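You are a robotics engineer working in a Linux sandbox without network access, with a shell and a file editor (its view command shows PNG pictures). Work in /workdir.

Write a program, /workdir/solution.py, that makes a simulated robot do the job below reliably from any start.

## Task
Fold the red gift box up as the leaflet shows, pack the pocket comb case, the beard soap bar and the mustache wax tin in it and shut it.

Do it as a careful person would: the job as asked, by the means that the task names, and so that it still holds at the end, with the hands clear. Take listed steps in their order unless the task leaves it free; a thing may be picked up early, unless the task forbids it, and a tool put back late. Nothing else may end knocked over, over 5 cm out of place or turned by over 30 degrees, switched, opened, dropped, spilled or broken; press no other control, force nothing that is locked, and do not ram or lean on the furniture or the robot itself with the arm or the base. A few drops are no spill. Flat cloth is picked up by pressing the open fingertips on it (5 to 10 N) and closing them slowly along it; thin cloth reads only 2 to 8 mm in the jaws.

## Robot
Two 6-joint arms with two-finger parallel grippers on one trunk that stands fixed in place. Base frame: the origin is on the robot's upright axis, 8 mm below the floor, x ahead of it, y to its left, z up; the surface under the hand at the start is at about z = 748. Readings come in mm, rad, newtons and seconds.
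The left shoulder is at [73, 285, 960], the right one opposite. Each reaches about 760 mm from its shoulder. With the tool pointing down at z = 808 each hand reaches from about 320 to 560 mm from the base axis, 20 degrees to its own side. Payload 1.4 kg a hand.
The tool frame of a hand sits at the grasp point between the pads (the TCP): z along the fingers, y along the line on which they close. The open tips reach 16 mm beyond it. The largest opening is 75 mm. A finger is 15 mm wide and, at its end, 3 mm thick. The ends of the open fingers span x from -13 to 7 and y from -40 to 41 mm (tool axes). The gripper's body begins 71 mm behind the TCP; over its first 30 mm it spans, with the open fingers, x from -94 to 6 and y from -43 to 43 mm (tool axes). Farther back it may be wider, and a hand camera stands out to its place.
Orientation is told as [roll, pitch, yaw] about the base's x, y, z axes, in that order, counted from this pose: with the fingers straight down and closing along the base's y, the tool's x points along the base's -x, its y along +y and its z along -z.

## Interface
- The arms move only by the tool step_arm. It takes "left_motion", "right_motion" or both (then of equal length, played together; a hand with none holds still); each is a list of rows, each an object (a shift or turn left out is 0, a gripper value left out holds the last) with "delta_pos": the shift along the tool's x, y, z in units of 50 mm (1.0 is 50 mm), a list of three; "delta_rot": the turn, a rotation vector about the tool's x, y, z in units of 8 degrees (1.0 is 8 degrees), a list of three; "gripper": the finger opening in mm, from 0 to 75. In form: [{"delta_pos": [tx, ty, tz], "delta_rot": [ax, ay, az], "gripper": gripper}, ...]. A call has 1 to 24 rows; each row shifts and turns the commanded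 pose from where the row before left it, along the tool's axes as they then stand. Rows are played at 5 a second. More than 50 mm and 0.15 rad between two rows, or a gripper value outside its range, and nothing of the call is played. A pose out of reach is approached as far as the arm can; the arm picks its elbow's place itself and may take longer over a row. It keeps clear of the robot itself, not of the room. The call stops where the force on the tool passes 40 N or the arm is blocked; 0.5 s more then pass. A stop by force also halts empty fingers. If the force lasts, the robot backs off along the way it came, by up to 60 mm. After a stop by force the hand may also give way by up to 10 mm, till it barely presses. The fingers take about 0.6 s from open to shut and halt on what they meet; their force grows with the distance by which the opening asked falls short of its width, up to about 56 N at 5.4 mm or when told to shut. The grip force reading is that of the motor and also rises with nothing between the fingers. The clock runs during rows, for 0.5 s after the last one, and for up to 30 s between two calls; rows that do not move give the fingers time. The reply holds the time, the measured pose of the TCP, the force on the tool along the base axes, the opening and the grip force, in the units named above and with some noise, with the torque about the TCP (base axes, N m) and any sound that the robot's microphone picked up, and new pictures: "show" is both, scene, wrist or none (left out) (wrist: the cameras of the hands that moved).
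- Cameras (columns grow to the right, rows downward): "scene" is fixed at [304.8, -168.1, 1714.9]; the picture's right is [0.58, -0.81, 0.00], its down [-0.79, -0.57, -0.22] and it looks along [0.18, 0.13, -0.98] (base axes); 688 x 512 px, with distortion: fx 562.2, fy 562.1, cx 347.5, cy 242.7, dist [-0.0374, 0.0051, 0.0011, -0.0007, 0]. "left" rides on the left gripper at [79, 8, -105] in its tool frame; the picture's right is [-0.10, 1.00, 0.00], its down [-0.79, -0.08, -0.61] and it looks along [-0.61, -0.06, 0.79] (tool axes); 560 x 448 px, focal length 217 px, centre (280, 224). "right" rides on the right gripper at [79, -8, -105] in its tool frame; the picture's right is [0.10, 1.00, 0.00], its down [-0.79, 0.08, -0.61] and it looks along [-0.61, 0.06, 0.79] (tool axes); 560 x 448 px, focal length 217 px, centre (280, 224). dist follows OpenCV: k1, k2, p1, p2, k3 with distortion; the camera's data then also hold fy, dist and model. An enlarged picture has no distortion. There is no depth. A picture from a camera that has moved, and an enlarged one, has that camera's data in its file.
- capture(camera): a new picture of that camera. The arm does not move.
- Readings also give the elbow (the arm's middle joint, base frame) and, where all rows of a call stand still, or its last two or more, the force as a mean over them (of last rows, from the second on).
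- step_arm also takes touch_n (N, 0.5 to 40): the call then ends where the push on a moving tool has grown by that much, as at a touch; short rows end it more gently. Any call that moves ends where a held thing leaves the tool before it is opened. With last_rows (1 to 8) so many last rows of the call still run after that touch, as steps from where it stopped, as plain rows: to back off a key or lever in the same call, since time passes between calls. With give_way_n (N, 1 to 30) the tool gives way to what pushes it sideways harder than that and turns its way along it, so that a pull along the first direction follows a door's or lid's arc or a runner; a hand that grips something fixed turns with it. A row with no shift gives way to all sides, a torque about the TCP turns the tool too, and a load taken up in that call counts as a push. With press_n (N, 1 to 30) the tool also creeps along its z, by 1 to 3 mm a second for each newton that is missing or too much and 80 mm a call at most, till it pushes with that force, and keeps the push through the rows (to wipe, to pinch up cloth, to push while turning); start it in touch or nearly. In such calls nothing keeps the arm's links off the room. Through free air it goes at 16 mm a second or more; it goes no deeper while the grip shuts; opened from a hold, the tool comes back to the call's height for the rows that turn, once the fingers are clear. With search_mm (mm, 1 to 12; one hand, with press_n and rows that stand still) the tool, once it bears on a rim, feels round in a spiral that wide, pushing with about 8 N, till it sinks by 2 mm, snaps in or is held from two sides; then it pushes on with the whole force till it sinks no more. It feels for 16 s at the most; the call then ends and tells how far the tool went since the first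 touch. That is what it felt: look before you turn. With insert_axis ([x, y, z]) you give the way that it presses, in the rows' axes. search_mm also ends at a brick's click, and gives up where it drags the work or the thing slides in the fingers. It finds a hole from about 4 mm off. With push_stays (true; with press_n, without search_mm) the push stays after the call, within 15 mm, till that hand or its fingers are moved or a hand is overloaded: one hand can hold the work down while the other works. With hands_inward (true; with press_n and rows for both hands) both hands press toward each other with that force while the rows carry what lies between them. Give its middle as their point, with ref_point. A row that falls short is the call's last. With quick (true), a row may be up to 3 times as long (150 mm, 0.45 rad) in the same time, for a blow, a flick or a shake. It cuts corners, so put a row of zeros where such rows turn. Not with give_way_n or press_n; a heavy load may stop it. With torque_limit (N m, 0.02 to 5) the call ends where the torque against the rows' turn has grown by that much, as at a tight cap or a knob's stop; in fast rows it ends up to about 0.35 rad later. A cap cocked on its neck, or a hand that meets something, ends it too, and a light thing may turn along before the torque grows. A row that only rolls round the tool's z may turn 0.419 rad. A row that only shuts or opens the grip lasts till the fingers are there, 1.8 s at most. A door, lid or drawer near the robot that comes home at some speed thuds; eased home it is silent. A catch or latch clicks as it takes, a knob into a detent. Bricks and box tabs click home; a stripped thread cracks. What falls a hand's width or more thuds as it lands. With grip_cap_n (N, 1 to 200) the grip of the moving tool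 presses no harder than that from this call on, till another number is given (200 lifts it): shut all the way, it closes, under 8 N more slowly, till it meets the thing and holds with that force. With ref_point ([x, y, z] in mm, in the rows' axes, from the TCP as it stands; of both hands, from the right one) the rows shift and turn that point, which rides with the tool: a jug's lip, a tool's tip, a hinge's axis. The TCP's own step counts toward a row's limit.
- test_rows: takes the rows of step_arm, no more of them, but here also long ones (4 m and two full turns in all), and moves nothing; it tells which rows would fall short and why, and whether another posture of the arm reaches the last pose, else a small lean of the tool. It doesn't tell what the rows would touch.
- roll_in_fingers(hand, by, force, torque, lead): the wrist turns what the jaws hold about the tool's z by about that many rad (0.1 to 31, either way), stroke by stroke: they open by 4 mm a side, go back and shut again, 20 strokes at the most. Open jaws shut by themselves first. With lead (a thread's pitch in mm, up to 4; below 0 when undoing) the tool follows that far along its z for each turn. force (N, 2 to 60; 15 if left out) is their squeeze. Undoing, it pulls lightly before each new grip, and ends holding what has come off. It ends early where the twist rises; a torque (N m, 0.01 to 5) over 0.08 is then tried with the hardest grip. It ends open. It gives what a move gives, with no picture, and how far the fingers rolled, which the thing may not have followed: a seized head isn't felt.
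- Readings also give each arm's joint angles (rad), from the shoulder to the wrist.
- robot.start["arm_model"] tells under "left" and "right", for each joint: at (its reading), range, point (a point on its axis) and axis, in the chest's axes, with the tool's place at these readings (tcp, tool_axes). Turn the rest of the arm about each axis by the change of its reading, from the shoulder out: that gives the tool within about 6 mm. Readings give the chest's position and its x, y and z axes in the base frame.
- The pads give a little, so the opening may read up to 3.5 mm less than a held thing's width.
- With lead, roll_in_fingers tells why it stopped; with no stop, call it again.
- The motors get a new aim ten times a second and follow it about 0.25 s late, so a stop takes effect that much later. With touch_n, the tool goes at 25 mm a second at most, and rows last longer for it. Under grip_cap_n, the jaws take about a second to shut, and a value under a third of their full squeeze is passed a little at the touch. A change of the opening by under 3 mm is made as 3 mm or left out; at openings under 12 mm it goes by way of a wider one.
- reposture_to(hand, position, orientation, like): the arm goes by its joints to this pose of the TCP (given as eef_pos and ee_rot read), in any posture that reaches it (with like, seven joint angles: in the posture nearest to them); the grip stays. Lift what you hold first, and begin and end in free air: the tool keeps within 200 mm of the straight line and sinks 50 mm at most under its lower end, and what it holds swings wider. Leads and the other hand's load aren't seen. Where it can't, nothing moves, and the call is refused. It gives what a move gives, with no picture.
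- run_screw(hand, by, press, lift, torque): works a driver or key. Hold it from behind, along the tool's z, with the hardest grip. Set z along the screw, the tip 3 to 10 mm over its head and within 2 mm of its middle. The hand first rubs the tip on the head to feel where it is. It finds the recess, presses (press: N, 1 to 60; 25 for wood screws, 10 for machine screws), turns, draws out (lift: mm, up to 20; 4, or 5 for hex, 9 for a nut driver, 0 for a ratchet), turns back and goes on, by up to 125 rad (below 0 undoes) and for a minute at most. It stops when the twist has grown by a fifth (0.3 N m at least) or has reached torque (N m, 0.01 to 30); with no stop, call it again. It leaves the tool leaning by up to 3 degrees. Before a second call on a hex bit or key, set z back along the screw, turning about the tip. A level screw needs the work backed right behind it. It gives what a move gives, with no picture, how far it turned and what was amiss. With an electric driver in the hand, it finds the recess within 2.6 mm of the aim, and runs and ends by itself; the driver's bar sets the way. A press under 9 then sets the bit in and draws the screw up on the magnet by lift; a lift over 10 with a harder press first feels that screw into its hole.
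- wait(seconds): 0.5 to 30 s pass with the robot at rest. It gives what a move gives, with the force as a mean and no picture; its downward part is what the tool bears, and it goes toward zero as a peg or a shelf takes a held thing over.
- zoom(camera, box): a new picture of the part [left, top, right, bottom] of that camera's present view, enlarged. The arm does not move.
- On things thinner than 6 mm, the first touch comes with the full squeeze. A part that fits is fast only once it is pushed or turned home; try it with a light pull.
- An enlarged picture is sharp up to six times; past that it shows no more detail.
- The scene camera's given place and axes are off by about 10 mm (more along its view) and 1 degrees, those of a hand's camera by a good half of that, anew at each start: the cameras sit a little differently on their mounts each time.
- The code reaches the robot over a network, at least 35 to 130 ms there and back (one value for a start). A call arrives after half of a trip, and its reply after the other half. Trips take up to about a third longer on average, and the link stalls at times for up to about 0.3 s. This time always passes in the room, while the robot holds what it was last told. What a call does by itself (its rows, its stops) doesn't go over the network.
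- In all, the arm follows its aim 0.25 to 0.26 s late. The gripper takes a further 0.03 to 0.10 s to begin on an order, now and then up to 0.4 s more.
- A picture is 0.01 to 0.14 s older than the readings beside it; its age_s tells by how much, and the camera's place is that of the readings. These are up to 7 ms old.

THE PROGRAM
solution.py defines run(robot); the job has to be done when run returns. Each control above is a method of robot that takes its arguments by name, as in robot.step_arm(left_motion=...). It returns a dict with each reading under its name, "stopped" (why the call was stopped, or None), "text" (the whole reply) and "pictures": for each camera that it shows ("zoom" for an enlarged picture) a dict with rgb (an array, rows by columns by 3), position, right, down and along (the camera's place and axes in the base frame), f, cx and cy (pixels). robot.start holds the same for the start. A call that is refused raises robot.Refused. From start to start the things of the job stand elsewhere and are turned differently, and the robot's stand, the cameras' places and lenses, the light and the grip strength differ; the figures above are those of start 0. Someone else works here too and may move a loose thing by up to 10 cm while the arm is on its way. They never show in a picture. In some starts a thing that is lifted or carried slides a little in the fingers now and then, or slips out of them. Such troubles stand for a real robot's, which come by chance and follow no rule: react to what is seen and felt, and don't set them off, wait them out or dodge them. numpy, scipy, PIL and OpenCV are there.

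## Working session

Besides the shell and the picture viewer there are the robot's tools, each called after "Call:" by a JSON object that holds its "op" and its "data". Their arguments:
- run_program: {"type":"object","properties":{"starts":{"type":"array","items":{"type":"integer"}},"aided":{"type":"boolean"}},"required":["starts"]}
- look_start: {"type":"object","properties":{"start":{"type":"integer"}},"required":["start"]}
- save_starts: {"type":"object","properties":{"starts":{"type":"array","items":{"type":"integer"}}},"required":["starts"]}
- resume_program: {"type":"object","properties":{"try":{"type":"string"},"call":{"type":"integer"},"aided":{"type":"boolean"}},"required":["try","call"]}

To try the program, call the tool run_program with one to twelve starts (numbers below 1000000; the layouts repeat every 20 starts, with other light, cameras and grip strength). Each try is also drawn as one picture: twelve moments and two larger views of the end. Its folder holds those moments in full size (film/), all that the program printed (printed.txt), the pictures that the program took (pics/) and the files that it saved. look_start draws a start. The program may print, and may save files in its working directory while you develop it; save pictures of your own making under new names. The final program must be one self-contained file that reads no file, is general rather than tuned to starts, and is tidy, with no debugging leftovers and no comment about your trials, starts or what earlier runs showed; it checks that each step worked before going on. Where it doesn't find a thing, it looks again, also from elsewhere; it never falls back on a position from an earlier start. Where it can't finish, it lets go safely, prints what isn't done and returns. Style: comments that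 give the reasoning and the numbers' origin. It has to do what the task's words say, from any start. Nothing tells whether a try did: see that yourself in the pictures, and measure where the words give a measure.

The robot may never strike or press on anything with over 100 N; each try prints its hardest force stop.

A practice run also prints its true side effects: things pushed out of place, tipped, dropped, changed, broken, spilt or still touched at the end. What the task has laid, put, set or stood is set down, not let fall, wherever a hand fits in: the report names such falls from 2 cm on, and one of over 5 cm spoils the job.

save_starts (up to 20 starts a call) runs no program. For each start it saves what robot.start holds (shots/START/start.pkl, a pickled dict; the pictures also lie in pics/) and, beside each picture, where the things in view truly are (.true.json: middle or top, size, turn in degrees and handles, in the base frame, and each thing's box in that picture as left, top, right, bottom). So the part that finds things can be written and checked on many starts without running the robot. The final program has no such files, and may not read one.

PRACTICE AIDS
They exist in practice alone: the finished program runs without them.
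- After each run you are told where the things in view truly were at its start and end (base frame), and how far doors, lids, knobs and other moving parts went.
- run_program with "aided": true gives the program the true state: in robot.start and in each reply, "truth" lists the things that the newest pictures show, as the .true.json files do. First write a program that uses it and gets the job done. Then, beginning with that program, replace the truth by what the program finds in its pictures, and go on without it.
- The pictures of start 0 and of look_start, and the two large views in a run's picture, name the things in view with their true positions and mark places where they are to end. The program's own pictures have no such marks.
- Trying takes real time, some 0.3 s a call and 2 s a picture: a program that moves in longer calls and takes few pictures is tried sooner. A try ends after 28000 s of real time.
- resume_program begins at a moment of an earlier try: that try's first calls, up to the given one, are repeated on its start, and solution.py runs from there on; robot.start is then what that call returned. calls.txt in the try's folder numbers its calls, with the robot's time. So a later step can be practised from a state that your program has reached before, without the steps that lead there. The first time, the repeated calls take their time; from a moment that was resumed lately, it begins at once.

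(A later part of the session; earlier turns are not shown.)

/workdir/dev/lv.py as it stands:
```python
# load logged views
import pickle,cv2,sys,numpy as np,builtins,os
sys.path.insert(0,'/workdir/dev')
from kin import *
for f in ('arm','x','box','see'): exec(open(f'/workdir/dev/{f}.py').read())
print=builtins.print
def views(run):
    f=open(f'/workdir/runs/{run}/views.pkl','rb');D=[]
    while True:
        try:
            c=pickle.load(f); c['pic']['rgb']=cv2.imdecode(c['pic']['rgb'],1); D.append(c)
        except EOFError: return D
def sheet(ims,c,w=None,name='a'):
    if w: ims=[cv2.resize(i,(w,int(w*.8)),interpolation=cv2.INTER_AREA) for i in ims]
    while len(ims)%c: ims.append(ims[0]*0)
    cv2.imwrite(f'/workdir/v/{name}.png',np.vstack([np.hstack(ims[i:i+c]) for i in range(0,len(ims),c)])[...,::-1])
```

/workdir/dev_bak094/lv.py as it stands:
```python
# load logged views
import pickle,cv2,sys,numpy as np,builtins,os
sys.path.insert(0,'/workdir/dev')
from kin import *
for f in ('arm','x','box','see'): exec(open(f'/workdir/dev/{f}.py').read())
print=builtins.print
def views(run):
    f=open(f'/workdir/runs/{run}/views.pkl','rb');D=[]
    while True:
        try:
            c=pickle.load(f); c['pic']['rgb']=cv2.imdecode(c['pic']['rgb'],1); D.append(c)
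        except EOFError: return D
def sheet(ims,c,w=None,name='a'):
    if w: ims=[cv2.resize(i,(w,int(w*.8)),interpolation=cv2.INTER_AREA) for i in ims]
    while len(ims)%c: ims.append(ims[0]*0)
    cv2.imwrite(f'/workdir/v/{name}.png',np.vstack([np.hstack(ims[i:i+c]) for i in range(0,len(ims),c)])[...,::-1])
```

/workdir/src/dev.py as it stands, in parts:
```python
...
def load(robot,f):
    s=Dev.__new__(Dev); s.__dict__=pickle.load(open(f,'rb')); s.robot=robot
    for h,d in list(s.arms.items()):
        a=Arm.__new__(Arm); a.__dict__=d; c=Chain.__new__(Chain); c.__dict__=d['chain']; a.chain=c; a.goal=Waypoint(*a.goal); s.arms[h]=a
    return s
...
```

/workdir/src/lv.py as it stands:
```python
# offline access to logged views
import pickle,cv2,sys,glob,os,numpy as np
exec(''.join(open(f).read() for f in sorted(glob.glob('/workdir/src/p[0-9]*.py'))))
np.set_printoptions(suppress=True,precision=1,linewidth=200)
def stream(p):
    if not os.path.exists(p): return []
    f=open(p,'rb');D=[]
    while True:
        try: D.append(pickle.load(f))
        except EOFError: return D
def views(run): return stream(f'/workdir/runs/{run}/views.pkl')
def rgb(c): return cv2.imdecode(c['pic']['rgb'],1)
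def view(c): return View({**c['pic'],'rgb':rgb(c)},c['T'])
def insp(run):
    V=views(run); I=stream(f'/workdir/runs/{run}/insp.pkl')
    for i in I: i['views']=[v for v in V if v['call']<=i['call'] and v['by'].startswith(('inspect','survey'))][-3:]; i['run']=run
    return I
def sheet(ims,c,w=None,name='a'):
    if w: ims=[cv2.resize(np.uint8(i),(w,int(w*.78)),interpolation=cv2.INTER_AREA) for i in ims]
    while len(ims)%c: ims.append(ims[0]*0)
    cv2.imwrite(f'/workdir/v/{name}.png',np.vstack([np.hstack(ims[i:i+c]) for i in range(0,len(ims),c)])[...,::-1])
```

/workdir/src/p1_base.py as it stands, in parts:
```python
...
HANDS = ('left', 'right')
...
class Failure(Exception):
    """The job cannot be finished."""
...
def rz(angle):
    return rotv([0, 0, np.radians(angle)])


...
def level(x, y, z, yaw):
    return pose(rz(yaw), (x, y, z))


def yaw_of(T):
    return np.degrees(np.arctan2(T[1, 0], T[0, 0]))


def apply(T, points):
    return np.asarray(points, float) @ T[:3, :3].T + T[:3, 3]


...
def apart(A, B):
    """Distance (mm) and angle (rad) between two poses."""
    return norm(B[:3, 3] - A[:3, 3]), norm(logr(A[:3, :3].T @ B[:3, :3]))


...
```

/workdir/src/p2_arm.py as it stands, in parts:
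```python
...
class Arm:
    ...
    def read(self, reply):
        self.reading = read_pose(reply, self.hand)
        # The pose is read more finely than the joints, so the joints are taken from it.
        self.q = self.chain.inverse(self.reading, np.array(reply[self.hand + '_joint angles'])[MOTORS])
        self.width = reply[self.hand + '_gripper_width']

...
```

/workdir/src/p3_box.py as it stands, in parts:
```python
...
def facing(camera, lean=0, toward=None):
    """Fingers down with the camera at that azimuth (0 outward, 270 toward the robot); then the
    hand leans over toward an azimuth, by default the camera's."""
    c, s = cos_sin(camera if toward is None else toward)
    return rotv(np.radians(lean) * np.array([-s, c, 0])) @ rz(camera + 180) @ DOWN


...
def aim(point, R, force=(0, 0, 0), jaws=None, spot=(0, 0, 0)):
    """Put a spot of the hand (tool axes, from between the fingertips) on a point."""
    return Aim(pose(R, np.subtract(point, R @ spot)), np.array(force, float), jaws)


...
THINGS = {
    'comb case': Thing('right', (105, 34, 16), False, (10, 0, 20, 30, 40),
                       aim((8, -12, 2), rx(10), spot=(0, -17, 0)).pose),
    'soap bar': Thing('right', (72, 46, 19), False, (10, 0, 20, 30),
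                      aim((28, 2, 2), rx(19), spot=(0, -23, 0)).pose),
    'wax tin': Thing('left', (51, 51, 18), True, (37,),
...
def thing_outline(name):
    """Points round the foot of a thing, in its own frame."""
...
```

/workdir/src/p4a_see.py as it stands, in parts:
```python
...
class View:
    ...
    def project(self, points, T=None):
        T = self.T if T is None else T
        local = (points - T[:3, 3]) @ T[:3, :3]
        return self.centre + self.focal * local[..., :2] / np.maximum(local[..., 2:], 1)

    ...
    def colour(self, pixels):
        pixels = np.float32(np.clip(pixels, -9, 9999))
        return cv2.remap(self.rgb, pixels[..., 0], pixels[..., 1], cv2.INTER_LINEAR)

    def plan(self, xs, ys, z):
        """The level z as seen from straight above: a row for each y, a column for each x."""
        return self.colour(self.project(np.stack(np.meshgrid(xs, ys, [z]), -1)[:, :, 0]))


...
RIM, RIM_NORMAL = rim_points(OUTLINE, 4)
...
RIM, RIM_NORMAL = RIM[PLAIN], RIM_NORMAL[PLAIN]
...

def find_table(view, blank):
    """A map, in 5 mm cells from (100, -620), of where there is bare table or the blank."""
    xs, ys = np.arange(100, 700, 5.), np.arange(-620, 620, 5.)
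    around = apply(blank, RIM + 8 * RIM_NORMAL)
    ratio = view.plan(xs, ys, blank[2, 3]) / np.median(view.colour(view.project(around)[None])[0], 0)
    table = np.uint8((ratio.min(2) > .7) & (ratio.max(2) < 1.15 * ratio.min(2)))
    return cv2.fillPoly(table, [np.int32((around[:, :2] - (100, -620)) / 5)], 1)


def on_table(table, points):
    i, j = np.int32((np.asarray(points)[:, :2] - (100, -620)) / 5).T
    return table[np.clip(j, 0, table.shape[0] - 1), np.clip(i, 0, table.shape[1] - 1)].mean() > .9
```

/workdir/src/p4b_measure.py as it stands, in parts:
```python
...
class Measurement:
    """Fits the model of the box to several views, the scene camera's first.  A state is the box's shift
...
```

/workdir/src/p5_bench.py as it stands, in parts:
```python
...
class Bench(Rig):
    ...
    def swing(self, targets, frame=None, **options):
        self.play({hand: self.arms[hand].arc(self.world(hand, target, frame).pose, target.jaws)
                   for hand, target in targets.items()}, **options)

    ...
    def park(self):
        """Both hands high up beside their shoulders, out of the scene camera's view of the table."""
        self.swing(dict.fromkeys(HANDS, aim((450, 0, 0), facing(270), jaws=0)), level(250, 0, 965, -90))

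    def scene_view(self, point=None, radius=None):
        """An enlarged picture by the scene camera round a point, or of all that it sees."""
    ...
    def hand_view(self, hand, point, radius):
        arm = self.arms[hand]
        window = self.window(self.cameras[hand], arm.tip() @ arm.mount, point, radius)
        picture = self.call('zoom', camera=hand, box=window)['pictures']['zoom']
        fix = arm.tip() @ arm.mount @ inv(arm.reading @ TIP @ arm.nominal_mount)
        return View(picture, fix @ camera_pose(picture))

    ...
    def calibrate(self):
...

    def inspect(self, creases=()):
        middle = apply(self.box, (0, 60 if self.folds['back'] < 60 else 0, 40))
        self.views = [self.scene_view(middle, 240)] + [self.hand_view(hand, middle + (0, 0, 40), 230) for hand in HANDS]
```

View /workdir/v/a.png

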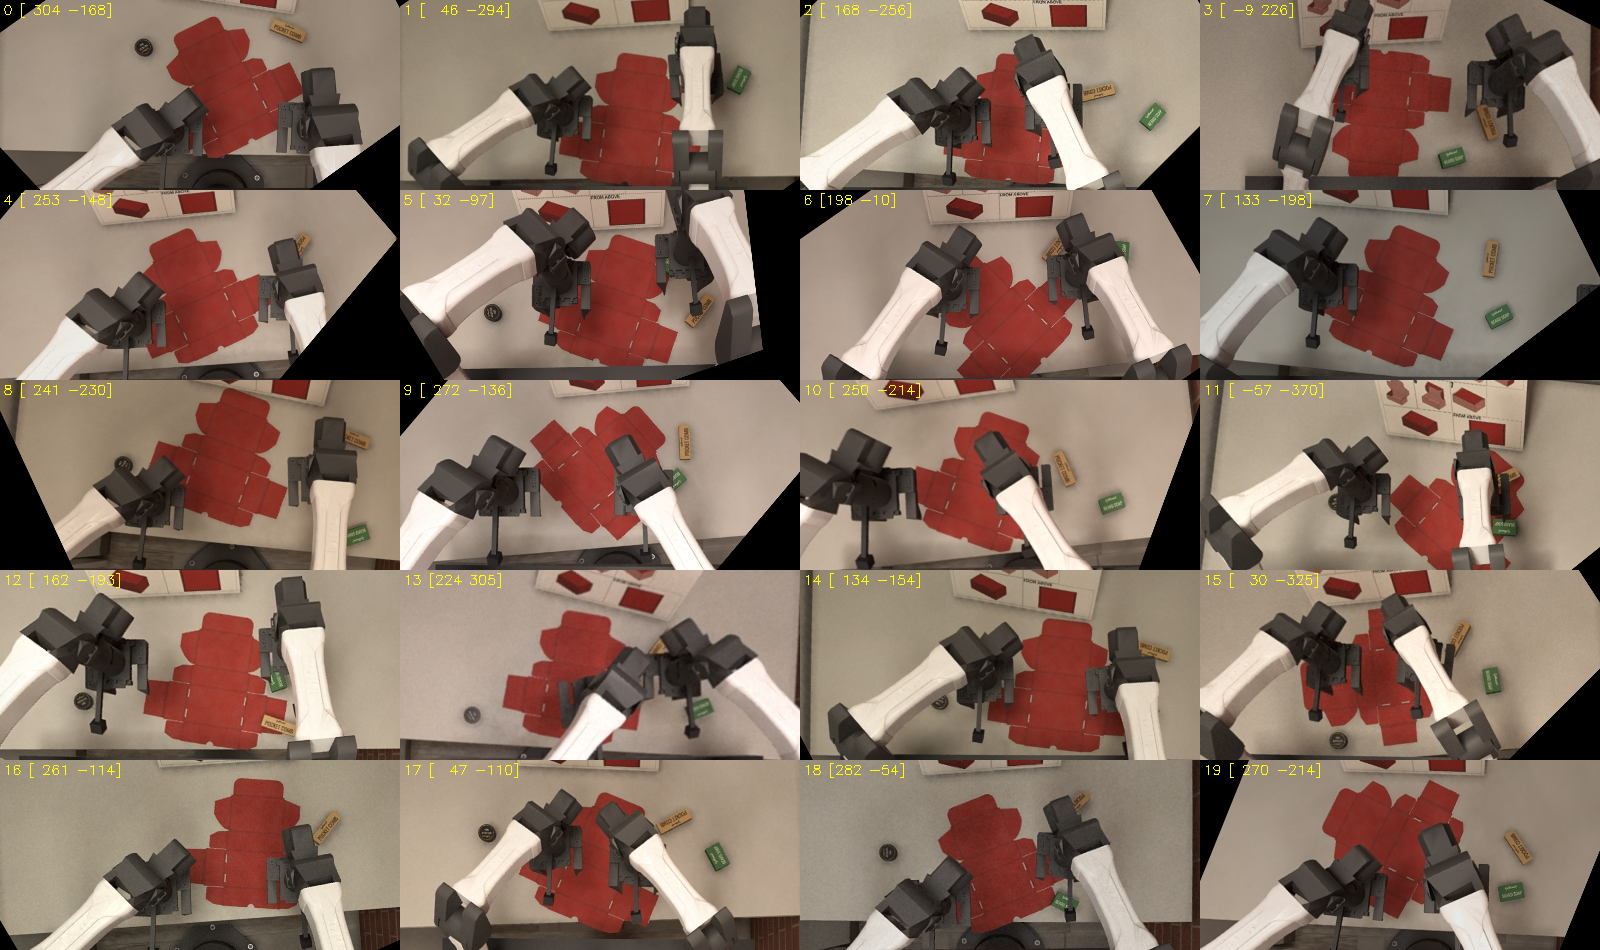

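View /workdir/v/b.png

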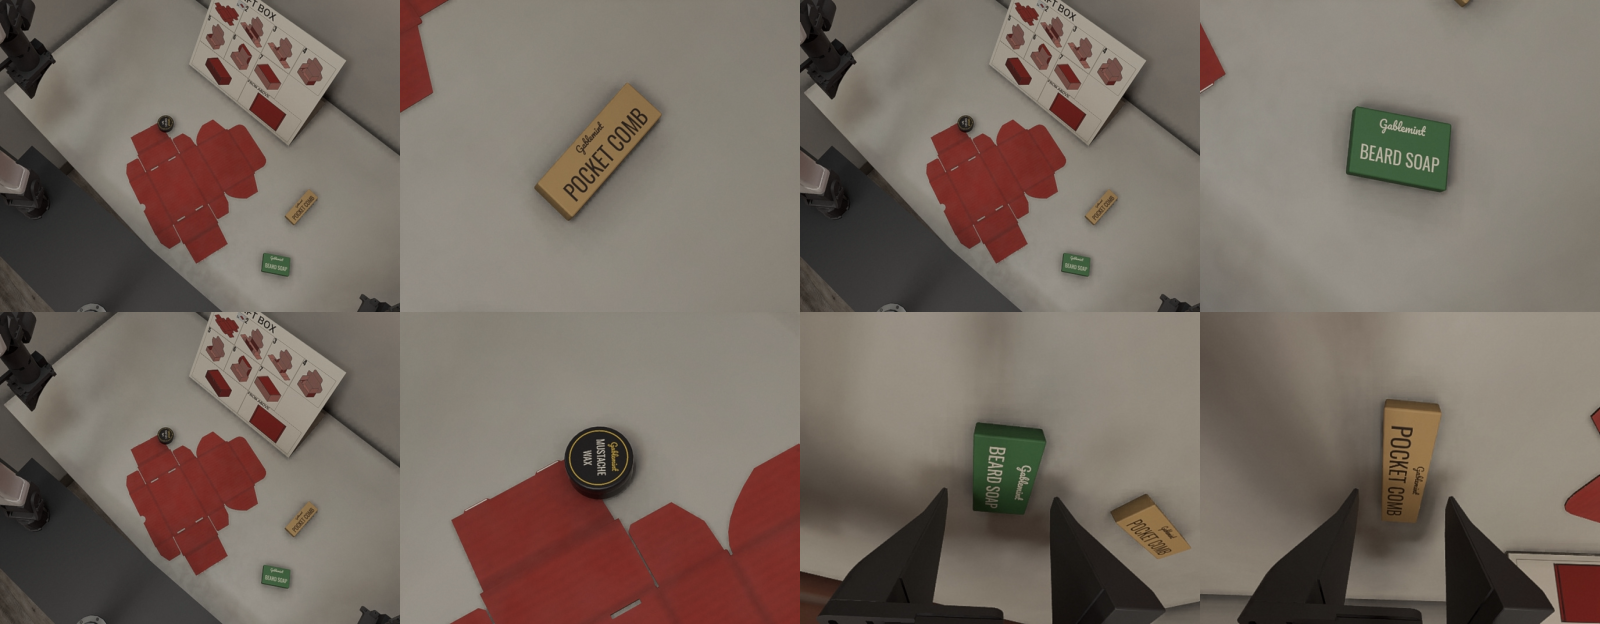

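```bash
cd /workdir/src && awk '$1>=190 && $1<=337' ../runs/096_start2/trace.txt | grep -v -E "withdraw|hold_flat|bear_down:1" | cut -c1-170; python3 - <<'E'
from lv import *
ims=[]
for r in ('096_start2','096_start7'):
    d=pickle.load(open(f'/workdir/runs/{r}/calibrate.pkl','rb')); ims.append(np.repeat(d['table'].T[::-1,::-1,None]*255,3,2))
sheet(ims,2)
E
```

```text
192 bear_down:4 L[29.9 17.   2.8] g44 F[ 2 -3 23] 
194 pop:15 R[ 43.8 -95.5  44.5] g50 F[ 2 -1  0] 
198 pop:17 R[ 41.2 -93.5  10.7] g50 F[0 1 1] 
199 pop:19 R[ 48.3 -84.3   5.2] g50 F[ 2 -9  4] L[29.2 10.4  1.4] g44 F[ 1  4 21] 
200 pop:23 R[ 42.4 -40.3  47.2] g50 F[ 0  0 -1] box[1.  5.7 3.7]
201 pop:24 box[1.  5.7 3.7]
202 pop:26 R[ 46.8 -98.4  29.5] g50 F[-1  1 -1] L[30.8 16.7  2.8] g44 F[ 2 -2 21] box[1.  5.7 3.7]
205 pop:17 R[ 42.4 -93.2  10.4] g50 F[ 2 -1  1] box[1.  5.7 3.7]
206 pop:19 R[ 44.4 -86.9   4.8] g50 F[ 0 -5  6] L[30.6 12.3  1.3] g44 F[ 2  1 20] box[1.  5.7 3.7]
207 pop:23 R[ 50.4 -49.7  50.9] g50 F[0 0 0] box[1.  6.5 3.9] f=12
208 pop:24 box[1.  6.5 3.9]
209 pop:26 R[ 43.8 -95.9  30.9] g50 F[-1  0  1] L[30.3 16.7  2.9] g44 F[ 1 -3 21] box[1.  6.5 3.9]
210 pop:27 R[  43.1 -103.2   65. ] g50 F[-1  1 -1] box[1.  6.5 3.9]
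216 pop_front righ mv[1.  7.  3.9]  f=12
225 bear_down:4 L[30.5 16.4  2.8] g44 F[ 2 -3 21] 
227 pop:15 R[ 43.7 -97.5  43.1] g50 F[ 1 -1  0] 
232 pop:17 R[ 41.9 -93.9   9.9] g50 F[0 1 0] 
233 pop:19 R[ 46.4 -81.3   5.9] g51 F[  2 -10   6] L[29.8 10.8  1.1] g45 F[ 2  2 21] 
234 pop:23 R[ 49.  -62.4  37.2] g50 F[ 1 -6  1] box[0.9 3.8 2.1] f=47
235 pop:24 box[0.9 3.8 2.1]
236 pop:26 R[ 46.3 -98.2  28.6] g50 F[ 0  2 -1] L[31.9 17.5  2.7] g44 F[ 1 -2 21] box[0.9 3.8 2.1] f=26
241 pop:17 R[ 43.  -93.7  10.2] g50 F[-1  1  0] box[1.1 3.8 2. ] f=20
242 pop:19 R[ 44.9 -76.2   6.4] g50 F[ 2 -5  4] L[31.1 12.3  1.4] g44 F[ 1  2 20] box[0.7 4.  2.1]
243 pop:23 R[ 49.8 -59.3  48. ] g50 F[ 0 -4 -1] box[0.7 4.  2.1] f=54
244 pop:24 box[0.9 4.  2.1]
245 pop:26 R[ 44.1 -96.1  29.2] g50 F[0 0 1] L[31.1 17.   2.6] g44 F[ 1 -3 20] box[0.9 4.  2.1] f=29
246 pop:27 R[  43.3 -101.2   64. ] g50 F[ 0 -2 -1] box[0.9 4.  2.1]
252 pop_front righ mv[1.  4.3 2. ]  f=29
260 bear_down:4 L[180.9  -3.6   4.5] g70 F[ 1 -2 20] 
262 stand_back:14 R[179.7 142.7  46.1] g0 F[-2 -2  0] 
263 stand_back:15 R[ 79.3 142.   36.4] g0 F[1 1 0]  Rw=31
265 stand_back:16 R[68.1 14.1 29.6] g0 F[1 1 7]  b=147 Lbe=-10 Rbe=-10
266 stand_back:18  b=153 Lbe=-28 Rbe=-28
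267 stand_back:20 R[227.3  44.8 108.6] g0 F[ 2  3 -1]  b=92 Lbe=-13 Rbe=-9
272 stand_back righ   b=92 f=29 Lbe=-13 l=0 Rw=30
281 bear_down:4 L[182.3  -3.2   4.2] g70 F[ 1 -3 20] 
283 flatten_wing:9 R[158.2   2.1 147.1] g35 F[0 2 0] 
284 flatten_wing:10 R[ 91.9  41.3 111.4] g35 F[ 0 -2  0] 
285 flatten_wing:11 R[ 91.8  44.3 112.9] g2 F[-1 -3 -1]  b=97 Rw=-11
286 flatten_wing:12 
287 flatten_wing:13 R[159.4  43.9 144.4] g30 F[ 0 -2 -2]  b=91 Rw=-1
293 flatten_wing righ   Rw=-1
298 bear_down:4 L[181.5  -2.8   4.1] g70 F[ 2 -2 23] 
300 stand_front:11 R[  63.2 -128.4   54.2] g0 F[1 0 0] 
305 stand_front:12 R[  61.2 -117.1   13.9] g0 F[0 1 0] 
307 stand_front:13 R[ 61.6 -16.2  25.5] g0 F[ 1 -7  8] box[0.6 6.2 1.8] f=147 Lfe=-8 Rfe=-8
308 stand_front:14 box[0.8 6.2 2. ] f=151 Lfe=-24 Rfe=-24
309 stand_front:15 R[ 81.1 -92.4  97.7] g0 F[ 0  0 -1] box[0.8 6.2 2. ] f=90 Lfe=-10 Rfe=-10
315 stand_front righ mv[0.6 6.  1.9]  f=90 Lfe=-10 Rfe=-10
320 bear_down:4 L[181.7  -2.7   4.5] g70 F[ 1 -2 20] 
322 fold_back_ear:11 R[167.6  77.2  34.2] g0 F[-1 -1  0] 
327 fold_back_ear:12 R[122.   77.6  13.5] g0 F[ 0  3 -1] 
328 fold_back_ear:13 R[91.4 13.6  8.8] g0 F[ 2  2 -1]  Rbe=88
329 fold_back_ear:14 R[47.5 36.9 10.2] g0 F[0 0 1]  b=84 Rbe=155
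330 fold_back_ear:15 
331 fold_back_ear:18 R[154.3   8.9  26.6] g0 F[-1  1 -1]  l=1 Rbe=92
337 fold_back_ear righ   b=84 Rbe=0
```

View /workdir/v/a.png

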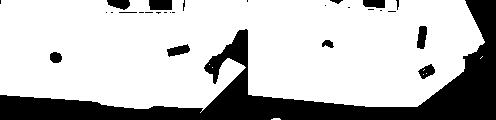

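```bash
cd /workdir/src && cat > p4c_things.py <<'E'
# ---------------------------------------------------------------------------- finding the things

def white_of(view):
    """The colour of the bare table in a view, which differs from camera to camera."""
    rgb = view.rgb[::4, ::4].reshape(-1, 3)
    grey = rgb[(rgb.max(1) < 1.5 * rgb.min(1)) & (rgb[:, 1] > 75)]
    return np.median(grey, 0) if len(grey) > 100 else np.array([160., 150, 135])


def looks_like(name, rgb):
    """Where a picture, divided by the table's colour, has that thing's colour: tan, green or black."""
    red, green, blue = np.moveaxis(rgb + .03, -1, 0)
    if name == 'comb case':
        return (green > 1.22 * blue) & (red > 1.08 * green) & (red < 1.7 * green) & (green > .25)
    if name == 'soap bar':
        return (green > 1.2 * red) & (green > 1.12 * blue)
    return (green < .5) & (red < .5) & (red < 1.55 * green) & (green < 1.25 * red) & (green > .04)


def spot_thing(view, name, z):
    """The few most likely poses of a thing on the level z: patches of its colour, shape and size."""
    thing, xs, ys = THINGS[name], np.arange(60, 810, 3.), np.arange(-690, 690, 3.)
    coloured = np.uint8(looks_like(name, view.plan(xs, ys, z + .7 * thing.size[2]) / white_of(view)))
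    coloured = np.float32(cv2.morphologyEx(coloured, cv2.MORPH_CLOSE, np.ones((3, 3))))
    matches = []
    for yaw in range(0, 1 if thing.round else 180, 10):
        shape = np.zeros((49, 49), 'f')
        cv2.fillPoly(shape, [np.int32(np.round((thing_outline(name) @ rz(yaw).T)[:, :2] / 3 + 24))], 1)
        margin = cv2.dilate(shape, np.ones((9, 9))) - cv2.dilate(shape, np.ones((3, 3)))
        matches.append(cv2.matchTemplate(coloured, shape / shape.sum() - margin / margin.sum(), cv2.TM_CCORR))
    match, guesses = np.max(matches, 0), []
    while match.max() > .45 and len(guesses) < 3:
        i, j = cv2.minMaxLoc(match)[3]
        guesses.append(level(xs[i + 24], ys[j + 24], z, 10 * np.argmax([m[j, i] for m in matches])))
        cv2.circle(match, (i, j), 15, 0, -1)
    return guesses


def fit_thing(view, name, guess):
    """The pose near a guess in which the thing's silhouette covers its colour best, or None if it is not there."""
    thing, foot = THINGS[name], thing_outline(name)
    corners = np.vstack([foot, foot + (0, 0, thing.size[2])])
    coloured = np.uint8(looks_like(name, view.rgb / white_of(view)))
    brush = np.ones((int(4 * view.focal / apart(view.T, guess)[0]) | 1,) * 2)       # 4 mm, to paint out the print
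    filled = cv2.morphologyEx(coloured, cv2.MORPH_CLOSE, brush)

    def silhouette(T, scale=1.):
        hull = cv2.convexHull(np.int32(np.clip(view.project(apply(T, corners * scale)), -2000, 2000) * 8))
        return cv2.fillConvexPoly(np.zeros_like(filled), hull, 1, shift=3) > 0

    def score(T):
        return (filled[silhouette(T)] - .5).sum()

    place = guess
    for step in 4, 2, 1, .4:
        moves = [level(*(sign * step * axis)) for axis in np.eye(4)[[0, 1] if thing.round else [0, 1, 3]] for sign in (1, -1)]
        while score(trial := max((place @ move for move in moves), key=score)) > score(place):
            place = trial
    inside = silhouette(place)
    around = (cv2.dilate(np.uint8(inside), brush, iterations=5) > 0) & ~inside
    # The print tells the tin from a dark shadow or a part of the robot.
    if inside.any() and around.any() and filled[inside].mean() > .8 and filled[around].mean() < .4 and coloured[inside].mean() < .985:
        return place
    return None


E
python3 - <<'E'
import re
def sub(f,a,b):
    s=open(f).read(); assert a in s,(f,a); open(f,'w').write(s.replace(a,b))
def cut(f,a,b,new):
    s=open(f).read(); i=s.index(a); j=s.index(b,i) if b else len(s); open(f,'w').write(s[:i]+new+s[j:])
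open('ed.py','w').write('''def sub(f,a,b):
    s=open(f).read(); assert a in s,(f,a); open(f,'w').write(s.replace(a,b))
def cut(f,a,b,new):
    s=open(f).read(); i=s.index(a); j=s.index(b,i) if b else len(s); open(f,'w').write(s[:i]+new+s[j:])
''')
cut('p4a_see.py','def find_table(',None,'''def find_table(view, blank):
    """The outline of as much of the table top as the view shows."""
    xs, ys = np.arange(100, 700, 5.), np.arange(-620, 620, 5.)
    around = apply(blank, RIM + 8 * RIM_NORMAL)
    ratio = view.plan(xs, ys, blank[2, 3]) / np.median(view.colour(view.project(around)[None])[0], 0)
    table = np.uint8((ratio.min(2) > .72) & (ratio.max(2) < 1.15 * ratio.min(2)))
    table = cv2.morphologyEx(table, cv2.MORPH_OPEN, np.ones((5, 5)))
    cv2.fillPoly(table, [np.int32((apply(blank, RIM)[:, :2] - (xs[0], ys[0])) / 5)], 1)
    largest = max(cv2.findContours(table, cv2.RETR_EXTERNAL, cv2.CHAIN_APPROX_SIMPLE)[0], key=cv2.contourArea)
    return (xs[0], ys[0]) + 5 * cv2.convexHull(largest)[:, 0]


''')
cut('p5_bench.py','    def inspect(',None,'''    def inspect(self, expected):
        """Measure the box's pose and folds from the lookouts; expected holds the folds that should have changed."""
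        for radius in 240, 340:
            middle = apply(self.box, (0, 60 if expected.get('back', self.folds['back']) < 60 else 0, 40))
            views = [self.scene_view(middle, radius)] + [self.hand_view(h, middle + (0, 0, 40), radius) for h in HANDS]
            self.box, self.folds, self.share = Measurement(views, self.box).fit(self.folds, expected)
            if self.share > .55:
                return
        raise Failure('the box cannot be made out any more')

    def find(self, name):
        """Where a thing lies now, by the scene camera or else by a hand camera from several places."""
        z = self.box[2, 3]
        self.park()
        for guess in spot_thing(self.scene_view(), name, z):
            if (place := fit_thing(self.scene_view(guess[:3, 3], 110), name, guess)) is not None:
                return place
        for hand in sorted(HANDS, key=lambda h: h != THINGS[name].hand):
            for u, v, camera in (400, 0, 270), (280, 0, 350), (300, 120, 290), (130, 0, 270):
                self.swing({hand: aim((u, v, 245), facing(camera), jaws=75)}, level(290, 0, z, -90))
                for guess in spot_thing(self.hand_view(hand, self.box[:3, 3], np.inf), name, z):
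                    if (place := fit_thing(self.hand_view(hand, guess[:3, 3], 130), name, guess)) is not None:
                        return place
            self.park()
        raise Failure(f'the {name} cannot be found')


''')
sub('p5_bench.py','level(250, 0, 965, -90)','level(215, 0, 985, -90)')
sub('p5_bench.py','aim((450, 0, 0), facing(270), jaws=0)','aim((470, 0, 0), facing(270), jaws=0)')
E
cat > tt.py <<'E'
from lv import *
import time
FULL={'comb case':'pocket comb case','soap bar':'beard soap bar','wax tin':'mustache wax tin'}
for r in sys.argv[1].split(','):
  for c in views(r):
    if not c['by'].startswith(('_find','_re')) or c['call']>100: continue
    v=view(c); o=[];t0=time.process_time()
    for n in THINGS:
        t=c['truth'].get(FULL[n]); T=None if t is None else c['G']@level(*t['centre'][:2],t['foot_top_z'][0],t['yaw'])
        for g in spot_thing(v,n,c['box'][2,3]):
            p=g if c['by']=='_find:1' else fit_thing(v,n,g)
            if p is not None: o.append(n[:4]+(str(p[:2,3]) if T is None else str(np.r_[(p-T)[:2,3],0 if n=='wax tin' else (yaw_of(inv(T)@p)+90)%180-90])))
            else: o.append(n[:4]+'-')
    print(c['call'],c['by'],*o,'%.1f'%(time.process_time()-t0))
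E
python3 tt.py 096_start2,096_start7 | awk '!s[$3 $4]++'
```

```text
38 _find:1 comb[-2.  -0.1 -3. ] soap[-2.   2.9  1. ] wax [-3.1 -3.1  0. ] wax [ -12.1 -837.1    0. ] wax [-276.1  143.9    0. ] 0.1
39 _find:3 comb[-0.8  2.1  1. ] 0.1
42 _find:3 soap[0.1 3.2 0. ] wax - wax - 0.1
45 _find:3 wax [-0.5 -1.1  0. ] 0.1
53 _find:1 comb[-2.   2.9 -3. ] soap[-2.   2.9  1. ] wax [-3.1 -3.1  0. ] wax [ -12.1 -840.1    0. ] wax [-276.1  143.9    0. ] 0.1
64 _re:1 comb[0.4 1.  0.6] comb[0.4 1.  0.6] wax - wax - wax - 0.2
91 _find:3 comb[-0.3  2.   0.4] soap[-0.9  3.5  0.4] 0.1
38 _find:1 comb[-0.9  0.8 -1.6] soap[-0.7  1.6  2.4] wax [-2.3 -3.5  0. ] wax [ -62.3 -735.5    0. ] wax [-329.3  254.5    0. ] 0.1
39 _find:3 comb[0.4 2.  0.4] 0.1
42 _find:3 soap[1.4 3.4 0.4] 0.1
45 _find:3 wax [ 0.1 -0.5  0. ] 0.1
48 _find:3 soap[ 1.4  3.4 -0.4] 0.1
58 _re:1 comb[4.4 0.5 0.4] comb[ 4.6  0.5 -0.4] comb[ 4.9  0.7 -0.2] soap[ 1.9  0.2 -0.2] wax - wax - wax - 0.2
77 _find:3 soap[1.2 3.3 0.4] wax [ -66.3 -740.9    0. ] 0.1
87 _re:1 comb[1.4 2.9 1.4] comb[1.6 3.  0.4] wax - wax - 0.1
```

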